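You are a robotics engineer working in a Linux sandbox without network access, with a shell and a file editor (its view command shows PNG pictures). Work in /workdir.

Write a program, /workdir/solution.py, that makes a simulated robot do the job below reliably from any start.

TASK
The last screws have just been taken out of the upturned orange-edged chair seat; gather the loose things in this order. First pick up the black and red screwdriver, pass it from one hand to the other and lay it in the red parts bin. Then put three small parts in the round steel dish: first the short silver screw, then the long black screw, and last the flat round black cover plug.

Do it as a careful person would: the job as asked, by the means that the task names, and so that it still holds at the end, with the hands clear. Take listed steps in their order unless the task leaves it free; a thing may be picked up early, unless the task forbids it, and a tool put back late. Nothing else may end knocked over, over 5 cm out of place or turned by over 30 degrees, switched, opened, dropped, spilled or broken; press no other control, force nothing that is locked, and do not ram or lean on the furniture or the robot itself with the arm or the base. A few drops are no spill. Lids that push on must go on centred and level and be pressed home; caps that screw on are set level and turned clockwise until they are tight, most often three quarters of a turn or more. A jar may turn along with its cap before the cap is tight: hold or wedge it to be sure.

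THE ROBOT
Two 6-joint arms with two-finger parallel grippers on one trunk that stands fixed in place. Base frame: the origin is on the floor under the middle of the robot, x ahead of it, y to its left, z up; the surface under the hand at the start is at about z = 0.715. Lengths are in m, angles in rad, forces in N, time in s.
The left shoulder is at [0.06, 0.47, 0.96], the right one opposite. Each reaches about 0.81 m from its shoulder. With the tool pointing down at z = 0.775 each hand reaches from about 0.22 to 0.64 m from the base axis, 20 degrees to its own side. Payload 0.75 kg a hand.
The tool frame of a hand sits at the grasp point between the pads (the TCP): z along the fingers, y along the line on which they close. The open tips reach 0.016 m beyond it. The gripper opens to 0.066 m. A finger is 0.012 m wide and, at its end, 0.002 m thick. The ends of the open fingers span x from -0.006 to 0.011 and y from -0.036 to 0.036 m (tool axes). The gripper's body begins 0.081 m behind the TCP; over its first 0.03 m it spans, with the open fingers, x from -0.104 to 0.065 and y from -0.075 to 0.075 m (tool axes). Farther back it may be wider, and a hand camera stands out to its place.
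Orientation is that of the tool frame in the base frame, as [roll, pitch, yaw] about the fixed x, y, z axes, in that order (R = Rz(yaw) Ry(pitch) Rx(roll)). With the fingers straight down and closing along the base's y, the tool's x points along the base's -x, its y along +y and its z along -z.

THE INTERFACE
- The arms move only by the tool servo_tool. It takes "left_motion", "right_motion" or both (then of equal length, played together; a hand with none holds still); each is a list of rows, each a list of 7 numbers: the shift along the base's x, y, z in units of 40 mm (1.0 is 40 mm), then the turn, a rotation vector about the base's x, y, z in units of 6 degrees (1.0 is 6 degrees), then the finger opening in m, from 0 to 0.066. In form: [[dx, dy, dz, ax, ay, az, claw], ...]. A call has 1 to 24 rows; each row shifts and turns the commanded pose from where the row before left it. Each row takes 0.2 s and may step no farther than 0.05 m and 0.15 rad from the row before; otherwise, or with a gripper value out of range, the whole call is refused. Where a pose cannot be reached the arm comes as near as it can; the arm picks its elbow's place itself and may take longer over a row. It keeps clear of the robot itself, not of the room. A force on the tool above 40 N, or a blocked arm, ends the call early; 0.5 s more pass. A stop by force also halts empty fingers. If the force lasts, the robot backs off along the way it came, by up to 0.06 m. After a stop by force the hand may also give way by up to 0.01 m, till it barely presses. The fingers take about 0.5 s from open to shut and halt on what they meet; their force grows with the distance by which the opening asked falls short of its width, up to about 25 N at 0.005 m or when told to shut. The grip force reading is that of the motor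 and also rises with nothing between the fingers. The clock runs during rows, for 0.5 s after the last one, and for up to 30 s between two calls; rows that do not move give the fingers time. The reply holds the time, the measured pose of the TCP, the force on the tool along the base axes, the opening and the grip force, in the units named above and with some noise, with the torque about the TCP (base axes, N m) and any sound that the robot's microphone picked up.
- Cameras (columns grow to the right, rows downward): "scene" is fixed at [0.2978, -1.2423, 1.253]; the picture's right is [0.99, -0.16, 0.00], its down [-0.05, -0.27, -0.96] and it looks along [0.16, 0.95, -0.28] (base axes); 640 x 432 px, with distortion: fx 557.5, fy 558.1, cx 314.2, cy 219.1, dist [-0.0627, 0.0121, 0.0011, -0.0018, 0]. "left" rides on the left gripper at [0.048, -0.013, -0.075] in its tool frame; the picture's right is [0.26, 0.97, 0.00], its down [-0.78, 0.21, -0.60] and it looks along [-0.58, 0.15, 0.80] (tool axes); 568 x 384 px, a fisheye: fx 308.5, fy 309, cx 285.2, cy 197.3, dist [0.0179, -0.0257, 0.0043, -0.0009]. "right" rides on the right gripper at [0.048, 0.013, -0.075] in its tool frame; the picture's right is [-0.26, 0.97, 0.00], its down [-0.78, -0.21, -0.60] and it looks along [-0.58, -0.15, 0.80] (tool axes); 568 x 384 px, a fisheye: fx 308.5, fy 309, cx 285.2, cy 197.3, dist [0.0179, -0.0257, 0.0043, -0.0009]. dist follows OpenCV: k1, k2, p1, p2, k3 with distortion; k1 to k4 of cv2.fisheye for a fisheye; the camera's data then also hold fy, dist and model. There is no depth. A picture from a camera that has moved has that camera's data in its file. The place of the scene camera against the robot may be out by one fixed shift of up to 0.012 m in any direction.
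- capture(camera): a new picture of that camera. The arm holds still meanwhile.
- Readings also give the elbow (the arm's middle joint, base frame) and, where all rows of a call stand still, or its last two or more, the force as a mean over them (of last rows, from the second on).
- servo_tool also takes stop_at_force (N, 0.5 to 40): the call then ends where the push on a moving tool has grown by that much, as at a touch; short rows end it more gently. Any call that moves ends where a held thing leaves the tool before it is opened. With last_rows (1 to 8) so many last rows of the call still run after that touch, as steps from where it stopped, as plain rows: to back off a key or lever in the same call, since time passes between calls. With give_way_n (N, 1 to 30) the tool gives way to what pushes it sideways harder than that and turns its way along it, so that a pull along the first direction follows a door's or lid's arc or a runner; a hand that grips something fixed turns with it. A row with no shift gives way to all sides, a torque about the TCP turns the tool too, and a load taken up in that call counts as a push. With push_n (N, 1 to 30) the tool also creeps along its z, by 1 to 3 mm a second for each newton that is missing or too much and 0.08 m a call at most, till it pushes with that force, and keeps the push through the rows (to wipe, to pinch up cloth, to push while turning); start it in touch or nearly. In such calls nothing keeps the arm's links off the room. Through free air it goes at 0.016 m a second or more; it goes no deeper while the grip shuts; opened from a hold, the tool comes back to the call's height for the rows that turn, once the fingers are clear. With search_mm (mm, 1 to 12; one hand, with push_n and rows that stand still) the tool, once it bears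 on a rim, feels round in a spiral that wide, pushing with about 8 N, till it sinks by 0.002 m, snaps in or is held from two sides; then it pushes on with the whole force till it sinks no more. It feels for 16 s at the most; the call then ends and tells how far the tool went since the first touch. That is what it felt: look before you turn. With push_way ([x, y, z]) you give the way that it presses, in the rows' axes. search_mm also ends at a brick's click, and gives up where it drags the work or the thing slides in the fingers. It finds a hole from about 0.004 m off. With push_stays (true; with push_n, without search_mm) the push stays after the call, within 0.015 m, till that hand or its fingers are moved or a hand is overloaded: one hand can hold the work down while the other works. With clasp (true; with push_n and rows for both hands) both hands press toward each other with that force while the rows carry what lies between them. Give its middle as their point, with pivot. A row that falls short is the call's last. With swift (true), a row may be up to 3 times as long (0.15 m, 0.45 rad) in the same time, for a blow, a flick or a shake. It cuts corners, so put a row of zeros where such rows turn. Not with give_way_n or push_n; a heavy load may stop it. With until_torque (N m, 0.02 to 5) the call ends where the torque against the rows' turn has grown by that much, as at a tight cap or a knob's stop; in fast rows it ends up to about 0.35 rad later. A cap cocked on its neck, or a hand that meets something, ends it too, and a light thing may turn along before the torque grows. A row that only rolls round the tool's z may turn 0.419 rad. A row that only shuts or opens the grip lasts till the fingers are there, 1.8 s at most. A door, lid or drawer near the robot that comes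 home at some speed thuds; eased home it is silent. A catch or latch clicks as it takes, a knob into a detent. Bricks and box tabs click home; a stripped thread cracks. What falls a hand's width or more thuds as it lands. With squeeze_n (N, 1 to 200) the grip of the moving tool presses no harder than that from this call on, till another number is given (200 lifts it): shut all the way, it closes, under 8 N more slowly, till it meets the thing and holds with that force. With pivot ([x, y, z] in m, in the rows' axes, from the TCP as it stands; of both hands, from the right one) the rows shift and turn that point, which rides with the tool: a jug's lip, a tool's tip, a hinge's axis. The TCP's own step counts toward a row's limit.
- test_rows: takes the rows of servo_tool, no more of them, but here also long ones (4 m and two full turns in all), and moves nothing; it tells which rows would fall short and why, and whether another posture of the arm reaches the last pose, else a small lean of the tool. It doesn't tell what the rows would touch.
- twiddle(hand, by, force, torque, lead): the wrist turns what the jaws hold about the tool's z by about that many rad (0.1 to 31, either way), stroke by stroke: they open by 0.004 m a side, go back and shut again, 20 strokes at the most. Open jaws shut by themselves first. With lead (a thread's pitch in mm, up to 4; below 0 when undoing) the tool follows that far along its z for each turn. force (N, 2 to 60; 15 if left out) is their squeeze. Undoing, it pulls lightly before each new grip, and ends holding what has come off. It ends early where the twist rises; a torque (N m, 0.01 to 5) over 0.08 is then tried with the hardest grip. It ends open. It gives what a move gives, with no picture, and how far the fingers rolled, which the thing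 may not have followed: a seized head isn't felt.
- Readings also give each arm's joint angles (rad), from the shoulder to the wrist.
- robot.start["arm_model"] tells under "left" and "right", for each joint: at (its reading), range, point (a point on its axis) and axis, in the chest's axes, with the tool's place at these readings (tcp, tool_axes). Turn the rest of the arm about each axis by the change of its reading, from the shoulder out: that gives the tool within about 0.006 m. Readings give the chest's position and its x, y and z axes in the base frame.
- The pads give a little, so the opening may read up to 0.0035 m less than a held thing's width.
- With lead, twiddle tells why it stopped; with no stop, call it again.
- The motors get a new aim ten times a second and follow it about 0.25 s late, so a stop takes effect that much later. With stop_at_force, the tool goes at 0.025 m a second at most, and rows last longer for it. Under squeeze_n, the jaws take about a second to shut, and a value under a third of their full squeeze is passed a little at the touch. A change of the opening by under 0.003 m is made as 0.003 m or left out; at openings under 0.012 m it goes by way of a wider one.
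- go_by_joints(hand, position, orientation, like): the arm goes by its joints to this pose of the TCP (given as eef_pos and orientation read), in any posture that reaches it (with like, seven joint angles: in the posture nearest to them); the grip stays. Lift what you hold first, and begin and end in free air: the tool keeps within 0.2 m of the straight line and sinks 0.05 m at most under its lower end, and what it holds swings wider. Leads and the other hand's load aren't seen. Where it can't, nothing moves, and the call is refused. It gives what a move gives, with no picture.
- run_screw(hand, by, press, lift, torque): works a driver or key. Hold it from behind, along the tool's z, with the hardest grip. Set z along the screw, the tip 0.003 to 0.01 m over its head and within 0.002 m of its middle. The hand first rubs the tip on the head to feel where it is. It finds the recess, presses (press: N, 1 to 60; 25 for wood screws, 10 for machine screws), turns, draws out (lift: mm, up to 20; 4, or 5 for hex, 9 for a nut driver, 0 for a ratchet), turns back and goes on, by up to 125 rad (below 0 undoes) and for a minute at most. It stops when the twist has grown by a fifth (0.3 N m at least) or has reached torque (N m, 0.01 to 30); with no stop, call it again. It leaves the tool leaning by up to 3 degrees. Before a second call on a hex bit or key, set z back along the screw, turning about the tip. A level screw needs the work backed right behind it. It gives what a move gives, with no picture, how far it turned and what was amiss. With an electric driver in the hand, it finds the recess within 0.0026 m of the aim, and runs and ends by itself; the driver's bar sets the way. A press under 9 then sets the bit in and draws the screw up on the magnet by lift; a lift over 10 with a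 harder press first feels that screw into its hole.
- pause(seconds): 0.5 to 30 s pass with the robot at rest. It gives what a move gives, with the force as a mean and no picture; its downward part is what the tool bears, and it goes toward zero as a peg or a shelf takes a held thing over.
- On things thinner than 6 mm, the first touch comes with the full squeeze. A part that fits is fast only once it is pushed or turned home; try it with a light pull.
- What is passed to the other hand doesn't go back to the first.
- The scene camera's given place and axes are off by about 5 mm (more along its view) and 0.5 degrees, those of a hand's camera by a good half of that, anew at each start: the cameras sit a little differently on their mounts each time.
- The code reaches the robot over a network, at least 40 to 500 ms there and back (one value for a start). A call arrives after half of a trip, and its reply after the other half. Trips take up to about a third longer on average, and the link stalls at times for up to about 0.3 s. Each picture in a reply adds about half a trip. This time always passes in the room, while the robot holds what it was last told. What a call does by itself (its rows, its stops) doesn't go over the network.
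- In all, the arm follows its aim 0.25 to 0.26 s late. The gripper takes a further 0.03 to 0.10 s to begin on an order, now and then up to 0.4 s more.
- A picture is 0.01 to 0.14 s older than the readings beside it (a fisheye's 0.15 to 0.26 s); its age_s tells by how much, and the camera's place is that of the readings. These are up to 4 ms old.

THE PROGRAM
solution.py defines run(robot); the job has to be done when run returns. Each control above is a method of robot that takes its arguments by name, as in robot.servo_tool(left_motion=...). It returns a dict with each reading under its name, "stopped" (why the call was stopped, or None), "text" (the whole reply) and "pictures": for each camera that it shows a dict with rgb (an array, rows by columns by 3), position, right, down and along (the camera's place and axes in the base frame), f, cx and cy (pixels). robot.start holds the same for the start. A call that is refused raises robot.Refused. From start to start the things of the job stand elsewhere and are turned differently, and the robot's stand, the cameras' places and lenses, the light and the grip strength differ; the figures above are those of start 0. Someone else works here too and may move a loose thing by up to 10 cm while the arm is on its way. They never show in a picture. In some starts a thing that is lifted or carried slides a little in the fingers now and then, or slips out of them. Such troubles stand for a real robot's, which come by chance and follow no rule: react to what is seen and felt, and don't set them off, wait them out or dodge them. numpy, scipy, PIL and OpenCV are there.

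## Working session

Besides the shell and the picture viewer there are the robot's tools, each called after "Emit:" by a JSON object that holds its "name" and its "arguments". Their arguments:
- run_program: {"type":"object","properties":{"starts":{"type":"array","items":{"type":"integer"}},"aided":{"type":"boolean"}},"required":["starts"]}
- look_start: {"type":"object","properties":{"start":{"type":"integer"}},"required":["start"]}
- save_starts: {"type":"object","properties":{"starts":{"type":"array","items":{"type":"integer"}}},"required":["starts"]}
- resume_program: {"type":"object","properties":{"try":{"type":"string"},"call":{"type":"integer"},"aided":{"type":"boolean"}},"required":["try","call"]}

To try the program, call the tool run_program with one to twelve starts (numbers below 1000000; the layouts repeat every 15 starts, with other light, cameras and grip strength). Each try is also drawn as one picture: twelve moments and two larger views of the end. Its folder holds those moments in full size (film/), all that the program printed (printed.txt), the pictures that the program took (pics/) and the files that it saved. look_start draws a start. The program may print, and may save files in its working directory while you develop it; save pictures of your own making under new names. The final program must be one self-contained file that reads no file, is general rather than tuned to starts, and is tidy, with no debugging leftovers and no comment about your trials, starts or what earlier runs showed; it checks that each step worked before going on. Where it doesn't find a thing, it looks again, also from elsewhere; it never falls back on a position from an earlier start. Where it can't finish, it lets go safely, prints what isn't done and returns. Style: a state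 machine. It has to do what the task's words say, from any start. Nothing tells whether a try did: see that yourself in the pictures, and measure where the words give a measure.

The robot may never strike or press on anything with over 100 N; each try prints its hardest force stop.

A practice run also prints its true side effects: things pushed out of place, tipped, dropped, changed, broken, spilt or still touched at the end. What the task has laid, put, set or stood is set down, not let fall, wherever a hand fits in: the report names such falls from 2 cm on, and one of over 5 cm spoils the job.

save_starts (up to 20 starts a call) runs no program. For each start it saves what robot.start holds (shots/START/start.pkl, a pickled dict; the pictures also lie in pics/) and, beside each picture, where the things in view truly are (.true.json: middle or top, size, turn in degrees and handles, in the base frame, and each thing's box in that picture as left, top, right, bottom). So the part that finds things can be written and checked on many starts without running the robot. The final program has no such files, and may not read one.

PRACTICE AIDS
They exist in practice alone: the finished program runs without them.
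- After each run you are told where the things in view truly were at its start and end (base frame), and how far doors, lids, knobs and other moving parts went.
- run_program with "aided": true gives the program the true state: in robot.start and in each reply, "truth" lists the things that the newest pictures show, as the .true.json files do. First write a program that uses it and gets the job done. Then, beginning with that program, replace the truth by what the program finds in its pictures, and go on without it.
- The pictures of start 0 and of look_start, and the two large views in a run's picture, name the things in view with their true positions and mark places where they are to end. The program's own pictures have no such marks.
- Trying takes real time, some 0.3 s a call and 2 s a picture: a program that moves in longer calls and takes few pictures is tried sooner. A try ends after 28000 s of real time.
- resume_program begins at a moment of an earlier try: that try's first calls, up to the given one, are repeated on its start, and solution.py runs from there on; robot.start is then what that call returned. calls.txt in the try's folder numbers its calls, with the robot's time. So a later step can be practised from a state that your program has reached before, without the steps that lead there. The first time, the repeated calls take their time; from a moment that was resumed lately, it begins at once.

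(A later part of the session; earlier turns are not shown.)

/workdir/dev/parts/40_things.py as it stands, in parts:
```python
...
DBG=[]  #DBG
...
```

Emit:
{"name": "run_program", "arguments": {"starts": [167,168,169,170,171,172,173,174,175,176,177,178]}}

```text
start 167: the program ran to its end; ended at 358 s after 129 calls; force stops 0; side effects: none; picture: runs/052_start167/film.png
truly, at the start (base frame, m): cross-head screwdriver middle [0.566, 0.181, 0.808], turned -172.0 degrees; parts bin middle [0.643, -0.264, 0.777], turned -68.0 degrees; short screw middle [0.4, 0.113, 0.802], turned -90.0 degrees; parts dish middle [0.343, -0.197, 0.727], turned 89.0 degrees; long screw middle [0.419, -0.007, 0.8], turned -90.0 degrees; cover plug middle [0.264, -0.029, 0.719], turned -162.0 degrees; front left wheel pair middle [0.35, 0.868, 0.964], turned to 0.0 degrees (shut 0.0, open 360.0); castor middle [0.373, 0.883, 0.965], turned -70.0 degrees; front right armrest hole middle [0.358, 0.017, 0.787], slid to -0.0 (shut 0.0, open 0.0); castor middle [0.293, 0.975, 0.965], turned -120.0 degrees; washer middle [0.3, -0.337, 0.716], turned -90.0 degrees; front right wheel pair middle [0.266, 0.982, 0.964], turned to 0.0 degrees (shut 0.0, open 360.0)
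truly, at the end (base frame, m): cross-head screwdriver middle [0.628, -0.283, 0.761], turned -153.0 degrees; parts bin middle [0.643, -0.264, 0.778], turned -68.0 degrees; short screw middle [0.34, -0.225, 0.724], turned -44.0 degrees; parts dish middle [0.343, -0.197, 0.727], turned 89.0 degrees; long screw middle [0.349, -0.172, 0.724], turned -49.0 degrees; cover plug middle [0.362, -0.205, 0.723], turned -164.0 degrees; washer middle [0.3, -0.337, 0.716], turned -90.0 degrees; back left armrest hole middle [0.522, 0.285, 0.787], slid to -0.0001 (shut 0.0, open 0.0); front left wheel pair middle [0.35, 0.868, 0.964], turned to 0.0 degrees (shut 0.0, open 360.0); castor middle [0.373, 0.883, 0.965], turned -70.0 degrees; seat plate middle [0.595, -0.685, 0.746], turned -90.0 degrees; tilt tension knob middle [0.647, -0.685, 0.764], turned to 0.0 degrees (shut 0.0, open 720.0)
truly, parts that move: front left wheel pair turns from 0 (shut) to 360 (open) degrees: 0 at the start, 0 to 0 on the way, 0 at the end; front right armrest hole slides from 0 (shut) to 0 (open) mm: -0 at the start, -0.1 to -0 on the way, -0.1 at the end; front right wheel pair turns from 0 (shut) to 360 (open) degrees: 0 at the start, 0 to 0 on the way, 0 at the end; front left armrest hole slides from 0 (shut) to 0 (open) mm: -0 at the start, -0 to -0 on the way, -0 at the end; front left plate hole slides from 0 (shut) to 0 (open) mm: -0 at the start, -0.1 to -0 on the way, -0.1 at the end; front right plate hole slides from 0 (shut) to 0 (open) mm: -0 at the start, -0.1 to -0 on the way, -0.1 at the end; back right armrest hole slides from 0 (shut) to 0 (open) mm: -0 at the start, -0.1 to -0 on the way, -0.1 at the end; back left armrest hole slides from 0 (shut) to 0 (open) mm: -0 at the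 start, -0.1 to -0 on the way, -0.1 at the end
All put away.

start 168: the program ran to its end; ended at 449 s after 170 calls; force stops 0; side effects: none; picture: runs/052_start168/film.png
truly, at the start (base frame, m): cross-head screwdriver middle [0.616, 0.212, 0.808], turned -172.0 degrees; parts bin middle [0.679, -0.298, 0.777], turned 31.0 degrees; short screw middle [0.45, 0.144, 0.802], turned -90.0 degrees; parts dish middle [0.423, -0.173, 0.727], turned 117.0 degrees; long screw middle [0.469, 0.024, 0.8], turned -90.0 degrees; cover plug middle [0.338, -0.055, 0.719], turned -173.0 degrees; front left wheel pair middle [0.4, 0.918, 0.964], turned to 0.0 degrees (shut 0.0, open 360.0); castor middle [0.423, 0.933, 0.965], turned -70.0 degrees; washer middle [0.35, -0.306, 0.716], turned -90.0 degrees; front right castor hole middle [0.637, 0.903, 0.981], turned to 0.0 degrees (shut 0.0, open 360.0); castor middle [0.343, 1.025, 0.965], turned -120.0 degrees; front right wheel pair middle [0.316, 1.032, 0.964], turned to 0.0 degrees (shut 0.0, open 360.0)
truly, at the end (base frame, m): cross-head screwdriver middle [0.698, -0.266, 0.807], turned 29.0 degrees; parts bin middle [0.679, -0.298, 0.778], turned 31.0 degrees; short screw middle [0.419, -0.159, 0.724], turned -18.0 degrees; parts dish middle [0.423, -0.173, 0.727], turned 117.0 degrees; long screw middle [0.447, -0.17, 0.724], turned -26.0 degrees; cover plug middle [0.425, -0.192, 0.723], turned 167.0 degrees; washer middle [0.35, -0.306, 0.716], turned -90.0 degrees; seat plate middle [0.645, -0.635, 0.746], turned -90.0 degrees
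truly, parts that move: front left wheel pair turns from 0 (shut) to 360 (open) degrees: 0 at the start, 0 to 0 on the way, 0 at the end; front right castor hole turns from 0 (shut) to 360 (open) degrees: 0 at the start, 0 to 0 on the way, 0 at the end; front right wheel pair turns from 0 (shut) to 360 (open) degrees: 0 at the start, 0 to 0 on the way, 0 at the end; front left armrest hole slides from 0 (shut) to 0 (open) mm: -0 at the start, -0 to -0 on the way, -0 at the end; front right plate hole slides from 0 (shut) to 0 (open) mm: -0 at the start, -0 to -0 on the way, -0 at the end; front right armrest hole slides from 0 (shut) to 0 (open) mm: -0 at the start, -0 to -0 on the way, -0 at the end; back right armrest hole slides from 0 (shut) to 0 (open) mm: -0 at the start, -0 to -0 on the way, -0 at the end; front left plate hole slides from 0 (shut) to 0 (open) mm: -0 at the start, -0 to -0 on the way, -0 at the end
All put away.

start 169: the program ran to its end; ended at 370 s after 131 calls; force stops 0; side effects: none; picture: runs/052_start169/film.png
truly, at the start (base frame, m): cross-head screwdriver middle [0.566, 0.166, 0.808], turned -172.0 degrees; parts bin middle [0.682, -0.322, 0.777], turned -170.0 degrees; short screw middle [0.4, 0.098, 0.802], turned -90.0 degrees; parts dish middle [0.381, -0.247, 0.727], turned -60.0 degrees; long screw middle [0.419, -0.022, 0.8], turned -90.0 degrees; cover plug middle [0.256, -0.055, 0.719], turned -134.0 degrees; front left wheel pair middle [0.35, 0.868, 0.964], turned to 0.0 degrees (shut 0.0, open 360.0); castor middle [0.373, 0.884, 0.965], turned -70.0 degrees; front right castor hole middle [0.587, 0.853, 0.981], turned to 0.0 degrees (shut 0.0, open 360.0); washer middle [0.3, -0.352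, 0.716], turned -90.0 degrees; castor middle [0.293, 0.975, 0.965], turned -120.0 degrees; front right wheel pair middle [0.266, 0.982, 0.964], turned to 0.0 degrees (shut 0.0, open 360.0)
truly, at the end (base frame, m): cross-head screwdriver middle [0.715, -0.317, 0.808], turned 10.0 degrees; parts bin middle [0.682, -0.322, 0.778], turned -171.0 degrees; short screw middle [0.414, -0.238, 0.724], turned 0.0 degrees; parts dish middle [0.381, -0.248, 0.727], turned -60.0 degrees; long screw middle [0.394, -0.252, 0.724], turned 122.0 degrees; cover plug middle [0.37, -0.231, 0.723], turned -146.0 degrees; washer middle [0.3, -0.352, 0.716], turned -90.0 degrees; back left armrest hole middle [0.522, 0.27, 0.787], slid to -0.0001 (shut 0.0, open 0.0); front left wheel pair middle [0.35, 0.868, 0.964], turned to 0.0 degrees (shut 0.0, open 360.0); castor middle [0.373, 0.884, 0.965], turned -70.0 degrees; seat plate middle [0.595, -0.685, 0.746], turned -90.0 degrees; tilt tension knob middle [0.647, -0.685, 0.764], turned to 0.0 degrees (shut 0.0, open 720.0)
truly, parts that move: front left wheel pair turns from 0 (shut) to 360 (open) degrees: 0 at the start, 0 to 0 on the way, 0 at the end; front right castor hole turns from 0 (shut) to 360 (open) degrees: 0 at the start, 0 to 0 on the way, 0 at the end; front right wheel pair turns from 0 (shut) to 360 (open) degrees: 0 at the start, 0 to 0 on the way, 0 at the end; front left armrest hole slides from 0 (shut) to 0 (open) mm: -0 at the start, -0 to -0 on the way, -0 at the end; front left plate hole slides from 0 (shut) to 0 (open) mm: -0 at the start, -0.1 to -0 on the way, -0.1 at the end; front right plate hole slides from 0 (shut) to 0 (open) mm: -0 at the start, -0.1 to -0 on the way, -0.1 at the end; back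 right armrest hole slides from 0 (shut) to 0 (open) mm: -0 at the start, -0.1 to -0 on the way, -0.1 at the end; back left armrest hole slides from 0 (shut) to 0 (open) mm: -0 at the start, -0.1 to -0 on the way, -0.1 at the end
All put away.

start 170: the program ran to its end; ended at 431 s after 145 calls; force stops 0; side effects: none; picture: runs/052_start170/film.png
truly, at the start (base frame, m): cross-head screwdriver middle [0.566, 0.157, 0.808], turned -172.0 degrees; parts bin middle [0.691, -0.323, 0.777], turned -39.0 degrees; short screw middle [0.4, 0.089, 0.802], turned -90.0 degrees; parts dish middle [0.345, -0.258, 0.727], turned 138.0 degrees; long screw middle [0.419, -0.031, 0.8], turned -90.0 degrees; cover plug middle [0.282, -0.014, 0.719], turned 44.0 degrees; front right armrest hole middle [0.358, -0.007, 0.787], slid to -0.0 (shut 0.0, open 0.0); washer middle [0.3, -0.361, 0.716], turned -90.0 degrees; chair seat middle [0.584, 0.099, 0.763], turned -90.0 degrees
truly, at the end (base frame, m): cross-head screwdriver middle [0.671, -0.343, 0.762], turned -148.0 degrees; parts bin middle [0.691, -0.323, 0.778], turned -39.0 degrees; short screw middle [0.34, -0.269, 0.724], turned -49.0 degrees; parts dish middle [0.345, -0.258, 0.727], turned 138.0 degrees; long screw middle [0.356, -0.235, 0.724], turned -53.0 degrees; cover plug middle [0.327, -0.245, 0.723], turned 42.0 degrees; washer middle [0.3, -0.361, 0.716], turned -90.0 degrees; back left armrest hole middle [0.522, 0.261, 0.787], slid to -0.0001 (shut 0.0, open 0.0); seat plate middle [0.595, -0.685, 0.746], turned -90.0 degrees; tilt tension knob middle [0.647, -0.685, 0.764], turned to 0.0 degrees (shut 0.0, open 720.0)
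truly, parts that move: front right armrest hole slides from 0 (shut) to 0 (open) mm: -0 at the start, -0.1 to -0 on the way, -0.1 at the end; front left plate hole slides from 0 (shut) to 0 (open) mm: -0 at the start, -0.1 to -0 on the way, -0.1 at the end; front left armrest hole slides from 0 (shut) to 0 (open) mm: -0 at the start, -0 to -0 on the way, -0 at the end; front right plate hole slides from 0 (shut) to 0 (open) mm: -0 at the start, -0.1 to -0 on the way, -0.1 at the end; back right armrest hole slides from 0 (shut) to 0 (open) mm: -0 at the start, -0.1 to -0 on the way, -0.1 at the end; back left armrest hole slides from 0 (shut) to 0 (open) mm: -0 at the start, -0.1 to -0 on the way, -0.1 at the end; tilt tension knob turns from 0 (shut) to 720 (open) degrees: 0 at the start, 0 to 0 on the way, 0 at the end; back right plate hole slides from 0 (shut) to 0 (open) mm: -0 at the start, -0.1 to -0 on the way, -0.1 at the end
lay_driver: the bin seems to have moved
All put away.

start 171: the program ran to its end; ended at 546 s after 184 calls; force stops 0; side effects: none; picture: runs/052_start171/film.png
truly, at the start (base frame, m): cross-head screwdriver middle [0.716, 0.268, 0.808], turned -172.0 degrees; parts bin middle [0.713, -0.304, 0.777], turned -89.0 degrees; parts dish middle [0.467, -0.162, 0.727], turned 168.0 degrees; long screw middle [0.569, 0.08, 0.8], turned -90.0 degrees; cover plug middle [0.313, -0.102, 0.719], turned 15.0 degrees; front left wheel pair middle [0.4, 0.918, 0.964], turned to 0.0 degrees (shut 0.0, open 360.0); castor middle [0.423, 0.934, 0.965], turned -70.0 degrees; washer middle [0.45, -0.25, 0.716], turned -90.0 degrees; castor middle [0.343, 1.025, 0.965], turned -120.0 degrees; front right wheel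 pair middle [0.316, 1.032, 0.964], turned to 0.0 degrees (shut 0.0, open 360.0); front right castor hole middle [0.637, 0.903, 0.981], turned to 0.0 degrees (shut 0.0, open 360.0)
truly, at the end (base frame, m): cross-head screwdriver middle [0.667, -0.269, 0.809], turned 87.0 degrees; parts bin middle [0.713, -0.304, 0.778], turned -89.0 degrees; short screw middle [0.461, -0.176, 0.724], turned 145.0 degrees; parts dish middle [0.467, -0.162, 0.727], turned 169.0 degrees; long screw middle [0.477, -0.15, 0.724], turned 125.0 degrees; cover plug middle [0.448, -0.146, 0.723], turned -12.0 degrees; washer middle [0.45, -0.25, 0.716], turned -90.0 degrees; seat plate middle [0.645, -0.635, 0.746], turned -90.0 degrees
truly, parts that move: front left wheel pair turns from 0 (shut) to 360 (open) degrees: 0 at the start, 0 to 0 on the way, 0 at the end; front right wheel pair turns from 0 (shut) to 360 (open) degrees: 0 at the start, 0 to 0 on the way, 0 at the end; front right castor hole turns from 0 (shut) to 360 (open) degrees: 0 at the start, 0 to 0 on the way, 0 at the end; front right armrest hole slides from 0 (shut) to 0 (open) mm: -0 at the start, -0.2 to -0 on the way, -0.2 at the end; front left armrest hole slides from 0 (shut) to 0 (open) mm: -0 at the start, -0.2 to -0 on the way, -0.2 at the end; tilt tension knob turns from 0 (shut) to 720 (open) degrees: 0 at the start, 0 to 0 on the way, 0 at the end; front left plate hole slides from 0 (shut) to 0 (open) mm: -0 at the start, -0.2 to -0 on the way, -0.2 at the end; front right plate hole slides from 0 (shut) to 0 (open) mm: -0 at the start, -0 to -0 on the way, -0 at the end
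All put away.

start 172: the program ran to its end; ended at 446 s after 157 calls; force stops 0; side effects: none; picture: runs/052_start172/film.png
truly, at the start (base frame, m): cross-head screwdriver middle [0.58, 0.268, 0.808], turned -172.0 degrees; parts bin middle [0.625, -0.233, 0.777], turned -129.0 degrees; short screw middle [0.414, 0.2, 0.802], turned -90.0 degrees; parts dish middle [0.371, -0.132, 0.727], turned 90.0 degrees; long screw middle [0.433, 0.08, 0.8], turned -90.0 degrees; cover plug middle [0.251, -0.043, 0.719], turned 78.0 degrees; front left wheel pair middle [0.4, 0.918, 0.964], turned to 0.0 degrees (shut 0.0, open 360.0); castor middle [0.423, 0.933, 0.965], turned -70.0 degrees; castor middle [0.343, 1.025, 0.965], turned -120.0 degrees; front right wheel pair middle [0.316, 1.032, 0.964], turned to 0.0 degrees (shut 0.0, open 360.0); front right castor hole middle [0.637, 0.903, 0.981], turned to 0.0 degrees (shut 0.0, open 360.0); washer middle [0.314, -0.25, 0.716], turned -90.0 degrees
truly, at the end (base frame, m): cross-head screwdriver middle [0.656, -0.247, 0.791], turned -35.0 degrees; parts bin middle [0.625, -0.233, 0.778], turned -129.0 degrees; short screw middle [0.385, -0.129, 0.724], turned 156.0 degrees; parts dish middle [0.369, -0.133, 0.727], turned 90.0 degrees; long screw middle [0.381, -0.153, 0.724], turned -95.0 degrees; cover plug middle [0.351, -0.124, 0.723], turned 91.0 degrees; washer middle [0.314, -0.25, 0.716], turned -90.0 degrees; chair seat middle [0.598, 0.21, 0.763], turned -90.0 degrees; seat plate middle [0.645, -0.635, 0.746], turned -90.0 degrees
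truly, parts that move: front left wheel pair turns from 0 (shut) to 360 (open) degrees: 0 at the start, 0 to 0 on the way, 0 at the end; front right wheel pair turns from 0 (shut) to 360 (open) degrees: 0 at the start, 0 to 0 on the way, 0 at the end; front right castor hole turns from 0 (shut) to 360 (open) degrees: 0 at the start, 0 to 0 on the way, 0 at the end; front left plate hole slides from 0 (shut) to 0 (open) mm: -0 at the start, -0.1 to -0 on the way, -0.1 at the end; front right plate hole slides from 0 (shut) to 0 (open) mm: -0 at the start, -0.1 to -0 on the way, -0.1 at the end; front left armrest hole slides from 0 (shut) to 0 (open) mm: -0 at the start, -0.2 to -0 on the way, -0.2 at the end; back right armrest hole slides from 0 (shut) to 0 (open) mm: -0 at the start, -0 to -0 on the way, -0 at the end; front right armrest hole slides from 0 (shut) to 0 (open) mm: -0 at the start, -0.2 to -0 on the way, -0.2 at the end
All put away.

start 173: the program ran to its end; ended at 450 s after 165 calls; force stops 0; side effects: none; picture: runs/052_start173/film.png
truly, at the start (base frame, m): cross-head screwdriver middle [0.616, 0.22, 0.808], turned -172.0 degrees; parts bin middle [0.73, -0.208, 0.777], turned -66.0 degrees; short screw middle [0.45, 0.152, 0.802], turned -90.0 degrees; parts dish middle [0.432, -0.198, 0.727], turned -21.0 degrees; long screw middle [0.469, 0.032, 0.8], turned -90.0 degrees; cover plug middle [0.322, -0.221, 0.719], turned 174.0 degrees; washer middle [0.35, -0.298, 0.716], turned -90.0 degrees
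truly, at the end (base frame, m): cross-head screwdriver middle [0.69, -0.259, 0.806], turned -57.0 degrees; parts bin middle [0.73, -0.208, 0.778], turned -66.0 degrees; short screw middle [0.453, -0.182, 0.724], turned 173.0 degrees; parts dish middle [0.433, -0.201, 0.727], turned -21.0 degrees; long screw middle [0.419, -0.201, 0.724], turned -26.0 degrees; cover plug middle [0.446, -0.216, 0.723], turned 168.0 degrees; washer middle [0.35, -0.298, 0.716], turned -90.0 degrees; seat plate middle [0.645, -0.635, 0.746], turned -90.0 degrees
truly, parts that move: front left armrest hole slides from 0 (shut) to 0 (open) mm: -0 at the start, -0.1 to -0 on the way, -0.1 at the end; front right plate hole slides from 0 (shut) to 0 (open) mm: -0 at the start, -0.1 to -0 on the way, -0.1 at the end; front right armrest hole slides from 0 (shut) to 0 (open) mm: -0 at the start, -0.2 to -0 on the way, -0.2 at the end; back right armrest hole slides from 0 (shut) to 0 (open) mm: -0 at the start, -0.1 to -0 on the way, -0.1 at the end; front left plate hole slides from 0 (shut) to 0 (open) mm: -0 at the start, -0.1 to -0 on the way, -0.1 at the end; back left armrest hole slides from 0 (shut) to 0 (open) mm: -0 at the start, -0.1 to -0 on the way, -0.1 at the end; tilt tension knob turns from 0 (shut) to 720 (open) degrees: 0 at the start, 0 to 0 on the way, 0 at the end; swivel seat turns from 0 (shut) to 360 (open) degrees: 0 at the start, 0 to 0 on the way, 0 at the end
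All put away.

start 174: the program ran to its end; ended at 402 s after 140 calls; force stops 0; side effects: none; picture: runs/052_start174/film.png
truly, at the start (base frame, m): cross-head screwdriver middle [0.616, 0.071, 0.808], turned -172.0 degrees; parts bin middle [0.603, -0.369, 0.777], turned 163.0 degrees; short screw middle [0.45, 0.003, 0.802], turned -90.0 degrees; parts dish middle [0.4, -0.338, 0.727], turned -59.0 degrees; long screw middle [0.469, -0.117, 0.8], turned -90.0 degrees; cover plug middle [0.284, -0.248, 0.719], turned 73.0 degrees; front left wheel pair middle [0.4, 0.918, 0.964], turned to 0.0 degrees (shut 0.0, open 360.0); washer middle [0.35, -0.447, 0.716], turned -90.0 degrees; castor middle [0.423, 0.934, 0.965], turned -70.0 degrees
truly, at the end (base frame, m): cross-head screwdriver middle [0.609, -0.359, 0.76], turned 77.0 degrees; parts bin middle [0.605, -0.369, 0.778], turned 163.0 degrees; short screw middle [0.405, -0.312, 0.724], turned -42.0 degrees; parts dish middle [0.4, -0.337, 0.727], turned -59.0 degrees; long screw middle [0.412, -0.356, 0.724], turned -74.0 degrees; cover plug middle [0.379, -0.337, 0.723], turned 49.0 degrees; washer middle [0.35, -0.447, 0.716], turned -90.0 degrees; back left armrest hole middle [0.572, 0.175, 0.787], slid to -0.0002 (shut 0.0, open 0.0); seat plate middle [0.645, -0.635, 0.746], turned -90.0 degrees
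truly, parts that move: front left wheel pair turns from 0 (shut) to 360 (open) degrees: 0 at the start, 0 to 0 on the way, 0 at the end; front left plate hole slides from 0 (shut) to 0 (open) mm: -0 at the start, -0.2 to -0 on the way, -0.2 at the end; front left armrest hole slides from 0 (shut) to 0 (open) mm: -0 at the start, -0 to -0 on the way, -0 at the end; front right plate hole slides from 0 (shut) to 0 (open) mm: -0 at the start, -0.2 to -0 on the way, -0.2 at the end; back left armrest hole slides from 0 (shut) to 0 (open) mm: -0 at the start, -0.2 to -0 on the way, -0.2 at the end; front right armrest hole slides from 0 (shut) to 0 (open) mm: -0 at the start, -0.2 to -0 on the way, -0.2 at the end; tilt tension knob turns from 0 (shut) to 720 (open) degrees: 0 at the start, 0 to 0 on the way, 0 at the end; swivel seat turns from 0 (shut) to 360 (open) degrees: 0 at the start, 0 to 0 on the way, 0 at the end
All put away.

start 175: the program ran to its end; ended at 467 s after 174 calls; force stops 0; side effects: none; picture: runs/052_start175/film.png
truly, at the start (base frame, m): cross-head screwdriver middle [0.566, 0.304, 0.808], turned -172.0 degrees; parts bin middle [0.677, -0.263, 0.777], turned 30.0 degrees; short screw middle [0.4, 0.236, 0.802], turned -90.0 degrees; parts dish middle [0.378, -0.121, 0.727], turned -84.0 degrees; long screw middle [0.419, 0.116, 0.8], turned -90.0 degrees; cover plug middle [0.222, -0.02, 0.719], turned -83.0 degrees; front right armrest hole middle [0.358, 0.14, 0.787], slid to -0.0 (shut 0.0, open 0.0); washer middle [0.3, -0.214, 0.716], turned -90.0 degrees; chair seat middle [0.584, 0.246, 0.763], turned -90.0 degrees
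truly, at the end (base frame, m): cross-head screwdriver middle [0.686, -0.205, 0.81], turned 25.0 degrees; parts bin middle [0.677, -0.263, 0.778], turned 30.0 degrees; short screw middle [0.393, -0.106, 0.727], turned -131.0 degrees; parts dish middle [0.378, -0.121, 0.727], turned -84.0 degrees; long screw middle [0.383, -0.145, 0.724], turned 138.0 degrees; cover plug middle [0.358, -0.124, 0.723], turned -50.0 degrees; washer middle [0.3, -0.214, 0.716], turned -90.0 degrees; seat plate middle [0.595, -0.635, 0.746], turned -90.0 degrees; chair seat middle [0.584, 0.246, 0.763], turned -90.0 degrees; tilt tension knob middle [0.647, -0.635, 0.764], turned to 0.0 degrees (shut 0.0, open 720.0)
truly, parts that move: front right armrest hole slides from 0 (shut) to 0 (open) mm: -0 at the start, -0.2 to -0 on the way, -0.2 at the end; front left wheel pair turns from 0 (shut) to 360 (open) degrees: 0 at the start, 0 to 0 on the way, 0 at the end; tilt tension knob turns from 0 (shut) to 720 (open) degrees: 0 at the start, 0 to 0 on the way, 0 at the end; front left plate hole slides from 0 (shut) to 0 (open) mm: -0 at the start, -0.1 to -0 on the way, -0.1 at the end; front right plate hole slides from 0 (shut) to 0 (open) mm: -0 at the start, -0.1 to -0 on the way, -0.1 at the end; back right armrest hole slides from 0 (shut) to 0 (open) mm: -0 at the start, -0.1 to -0 on the way, -0.1 at the end; front left armrest hole slides from 0 (shut) to 0 (open) mm: -0 at the start, -0.1 to -0 on the way, -0.1 at the end; back left armrest hole slides from 0 (shut) to 0 (open) mm: -0 at the start, -0.1 to -0 on the way, -0.1 at the end
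All put away.

start 176: the program ran to its end; ended at 611 s after 206 calls; force stops 0; side effects: none; picture: runs/052_start176/film.png
truly, at the start (base frame, m): cross-head screwdriver middle [0.573, 0.268, 0.808], turned -172.0 degrees; parts bin middle [0.556, -0.228, 0.777], turned -173.0 degrees; short screw middle [0.407, 0.2, 0.802], turned -90.0 degrees; parts dish middle [0.366, -0.168, 0.727], turned -83.0 degrees; long screw middle [0.426, 0.08, 0.8], turned -90.0 degrees; cover plug middle [0.259, -0.151, 0.719], turned 38.0 degrees; washer middle [0.307, -0.25, 0.716], turned -90.0 degrees
truly, at the end (base frame, m): cross-head screwdriver middle [0.575, -0.212, 0.76], turned 108.0 degrees; parts bin middle [0.557, -0.229, 0.778], turned -173.0 degrees; short screw middle [0.363, -0.147, 0.724], turned -57.0 degrees; parts dish middle [0.368, -0.169, 0.727], turned -83.0 degrees; long screw middle [0.36, -0.176, 0.724], turned -32.0 degrees; cover plug middle [0.391, -0.164, 0.723], turned 42.0 degrees; washer middle [0.307, -0.25, 0.716], turned -90.0 degrees; seat plate middle [0.645, -0.635, 0.746], turned -90.0 degrees; chair seat middle [0.591, 0.21, 0.763], turned -90.0 degrees
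truly, parts that move: front left plate hole slides from 0 (shut) to 0 (open) mm: -0 at the start, -0.1 to -0 on the way, -0.1 at the end; front right plate hole slides from 0 (shut) to 0 (open) mm: -0 at the start, -0.1 to -0 on the way, -0.1 at the end; front left armrest hole slides from 0 (shut) to 0 (open) mm: -0 at the start, -0.2 to -0 on the way, -0.2 at the end; back right armrest hole slides from 0 (shut) to 0 (open) mm: -0 at the start, -0.1 to -0 on the way, -0.1 at the end; front right armrest hole slides from 0 (shut) to 0 (open) mm: -0 at the start, -0.2 to -0 on the way, -0.2 at the end; back left armrest hole slides from 0 (shut) to 0 (open) mm: -0 at the start, -0.1 to -0 on the way, -0.1 at the end; tilt tension knob turns from 0 (shut) to 720 (open) degrees: 0 at the start, 0 to 0 on the way, 0 at the end; back right plate hole slides from 0 (shut) to 0 (open) mm: -0 at the start, -0.1 to -0 on the way, -0.1 at the end
find_part: the short silver screw is not in sight
All put away.

start 177: the program ran to its end; ended at 479 s after 170 calls; force stops 0; side effects: none; picture: runs/052_start177/film.png
truly, at the start (base frame, m): cross-head screwdriver middle [0.534, 0.268, 0.808], turned -172.0 degrees; parts bin middle [0.602, -0.271, 0.777], turned -171.0 degrees; short screw middle [0.368, 0.2, 0.802], turned -90.0 degrees; parts dish middle [0.39, -0.213, 0.727], turned -55.0 degrees; long screw middle [0.387, 0.08, 0.8], turned -90.0 degrees; cover plug middle [0.229, 0.05, 0.719], turned 177.0 degrees; chair seat middle [0.552, 0.21, 0.763], turned -90.0 degrees; washer middle [0.268, -0.25, 0.716], turned -90.0 degrees
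truly, at the end (base frame, m): cross-head screwdriver middle [0.624, -0.301, 0.791], turned -85.0 degrees; parts bin middle [0.602, -0.271, 0.778], turned -171.0 degrees; short screw middle [0.406, -0.22, 0.724], turned 112.0 degrees; parts dish middle [0.39, -0.213, 0.727], turned -55.0 degrees; long screw middle [0.378, -0.212, 0.724], turned -96.0 degrees; cover plug middle [0.397, -0.191, 0.723], turned 104.0 degrees; washer middle [0.268, -0.25, 0.716], turned -90.0 degrees; seat plate middle [0.595, -0.635, 0.746], turned -90.0 degrees; chair seat middle [0.552, 0.21, 0.763], turned -90.0 degrees; tilt tension knob middle [0.647, -0.635, 0.764], turned to 0.0 degrees (shut 0.0, open 720.0)
truly, parts that move: tilt tension knob turns from 0 (shut) to 720 (open) degrees: 0 at the start, 0 to 0 on the way, 0 at the end; front left plate hole slides from 0 (shut) to 0 (open) mm: -0 at the start, -0.1 to -0 on the way, -0.1 at the end; front right plate hole slides from 0 (shut) to 0 (open) mm: -0 at the start, -0 to -0 on the way, -0 at the end; back right armrest hole slides from 0 (shut) to 0 (open) mm: -0 at the start, -0.1 to -0 on the way, -0.1 at the end; front left armrest hole slides from 0 (shut) to 0 (open) mm: -0 at the start, -0.1 to -0 on the way, -0.1 at the end; back left armrest hole slides from 0 (shut) to 0 (open) mm: -0 at the start, -0.1 to -0 on the way, -0.1 at the end; front right armrest hole slides from 0 (shut) to 0 (open) mm: -0 at the start, -0.1 to -0 on the way, -0.1 at the end; back right plate hole slides from 0 (shut) to 0 (open) mm: -0 at the start, -0.1 to -0 on the way, -0.1 at the end
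All put away.

start 178: the program ran to its end; ended at 393 s after 147 calls; force stops 0; side effects: none; picture: runs/052_start178/film.png
truly, at the start (base frame, m): cross-head screwdriver middle [0.557, 0.268, 0.808], turned -172.0 degrees; parts bin middle [0.639, -0.237, 0.777], turned 138.0 degrees; short screw middle [0.391, 0.2, 0.802], turned -90.0 degrees; parts dish middle [0.32, -0.159, 0.727], turned 67.0 degrees; long screw middle [0.41, 0.08, 0.8], turned -90.0 degrees; cover plug middle [0.268, 0.033, 0.719], turned -167.0 degrees; front left wheel pair middle [0.4, 0.918, 0.964], turned to 0.0 degrees (shut 0.0, open 360.0); castor middle [0.423, 0.933, 0.965], turned -70.0 degrees; castor middle [0.343, 1.025, 0.965], turned -120.0 degrees; front right wheel pair middle [0.316, 1.032, 0.964], turned to 0.0 degrees (shut 0.0, open 360.0); front right castor hole middle [0.637, 0.903, 0.981], turned to 0.0 degrees (shut 0.0, open 360.0); washer middle [0.291, -0.25, 0.716], turned -90.0 degrees
truly, at the end (base frame, m): cross-head screwdriver middle [0.635, -0.273, 0.791], turned -131.0 degrees; parts bin middle [0.64, -0.237, 0.778], turned 138.0 degrees; short screw middle [0.335, -0.173, 0.727], turned -118.0 degrees; parts dish middle [0.319, -0.159, 0.727], turned 67.0 degrees; long screw middle [0.309, -0.157, 0.724], turned -84.0 degrees; cover plug middle [0.343, -0.145, 0.723], turned 178.0 degrees; washer middle [0.291, -0.25, 0.716], turned -90.0 degrees; chair seat middle [0.575, 0.21, 0.763], turned -90.0 degrees; seat plate middle [0.645, -0.635, 0.746], turned -90.0 degrees
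truly, parts that move: front left wheel pair turns from 0 (shut) to 360 (open) degrees: 0 at the start, 0 to 0 on the way, 0 at the end; front right wheel pair turns from 0 (shut) to 360 (open) degrees: 0 at the start, 0 to 0 on the way, 0 at the end; front right castor hole turns from 0 (shut) to 360 (open) degrees: 0 at the start, 0 to 0 on the way, 0 at the end; front left plate hole slides from 0 (shut) to 0 (open) mm: -0 at the start, -0.1 to -0 on the way, -0.1 at the end; front right plate hole slides from 0 (shut) to 0 (open) mm: -0 at the start, -0.1 to -0 on the way, -0.1 at the end; front left armrest hole slides from 0 (shut) to 0 (open) mm: -0 at the start, -0.1 to -0 on the way, -0.1 at the end; back right armrest hole slides from 0 (shut) to 0 (open) mm: -0 at the start, -0.1 to -0 on the way, -0.1 at the end; front right armrest hole slides from 0 (shut) to 0 (open) mm: -0 at the start, -0.2 to -0 on the way, -0.2 at the end
All put away.
```

View /workdir/runs/052_start176/film.png

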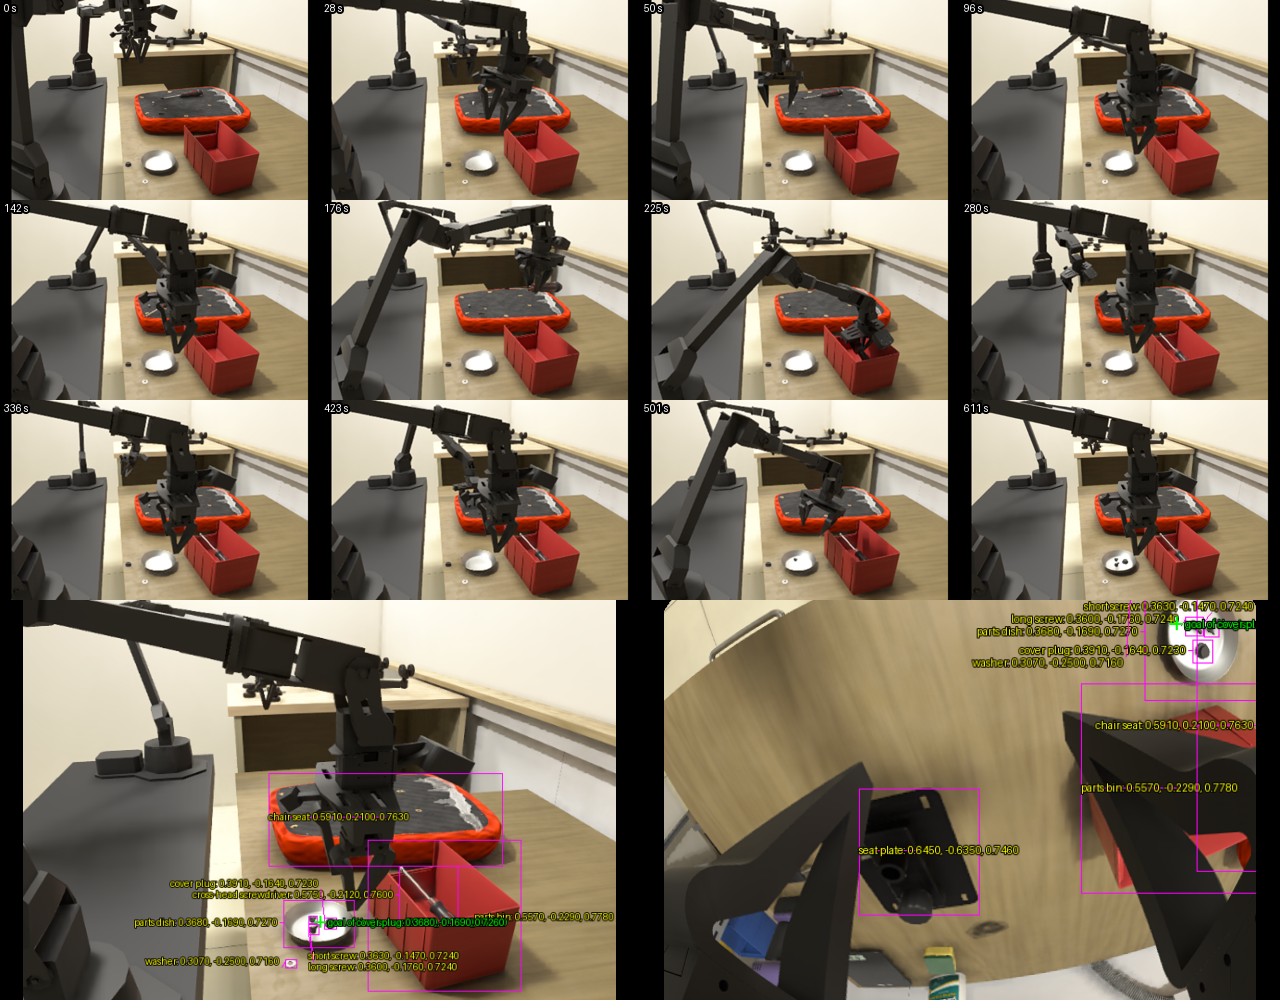

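```bash
cd /workdir && md5sum solution.py runs/052_start178/solution.py && grep -n "#" solution.py | cut -c1-150; grep -c "truth\|pickle\|DBG" solution.py
```

```text
fada4b15481c73b3ba37d877346db8ac  solution.py
fada4b15481c73b3ba37d877346db8ac  runs/052_start178/solution.py
33:# ---------------------------------------------------------------- geometry
117:# ---------------------------------------------------------------- arms
127:    # Joint zeros (6), place of the shoulder (3), scale of the links (1), turn of the camera (3).
129:    # How straight the elbow and the wrist may get, and how far plans keep from each joint's two ends.
306:# ---------------------------------------------------------------- pictures
480:# ---------------------------------------------------------------- the seat
518:# ---------------------------------------------------------------- calibration
660:# ---------------------------------------------------------------- the dish and the bin
704:        # Near the wall a part stands out only from what lies to either side of it along the wall.
709:        # Shade and sheen are soft, whereas a part has sharp edges.
727:    # Opposite corners of the two sides, the back, the low front and the ledge inside the back.
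731:    # The inner top edges of the front, the back and the sides: bearing and distance from the middle, and height.
751:                # Grey may be a held thing that has shifted in front of the bin.
810:# ---------------------------------------------------------------- the screwdriver
916:        # The shaft cannot swing past the camera.
944:# ---------------------------------------------------------------- the small parts
980:    # Least and most by which a finish differs from the ground in brightness, redness and yellowness.
1028:            # An upright head is bright all over; on its side the screw also mirrors the dark cloth.
1040:            # Within its dark rim the plug may shine.
1045:            # On the seat's edge a part shows as a gap in the orange.
1099:# ---------------------------------------------------------------- planning
1341:    # For each edge of the bin: where along it the shaft rests, how far off the butt lies and how askew;
1342:    # then how much steeper and higher than at rest the screwdriver is let go, and the hand's roll about it.
1416:# ---------------------------------------------------------------- the job
1418:# Hand, place of the tool, swing off the line from the shoulder and lean, both in degrees.
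1458:    # ------------------------------------------------------------ moving and looking
1567:    # ------------------------------------------------------------ states
1783:            # The very tips have caught the head, which lies flat on the ground: take the shank instead.
0
```

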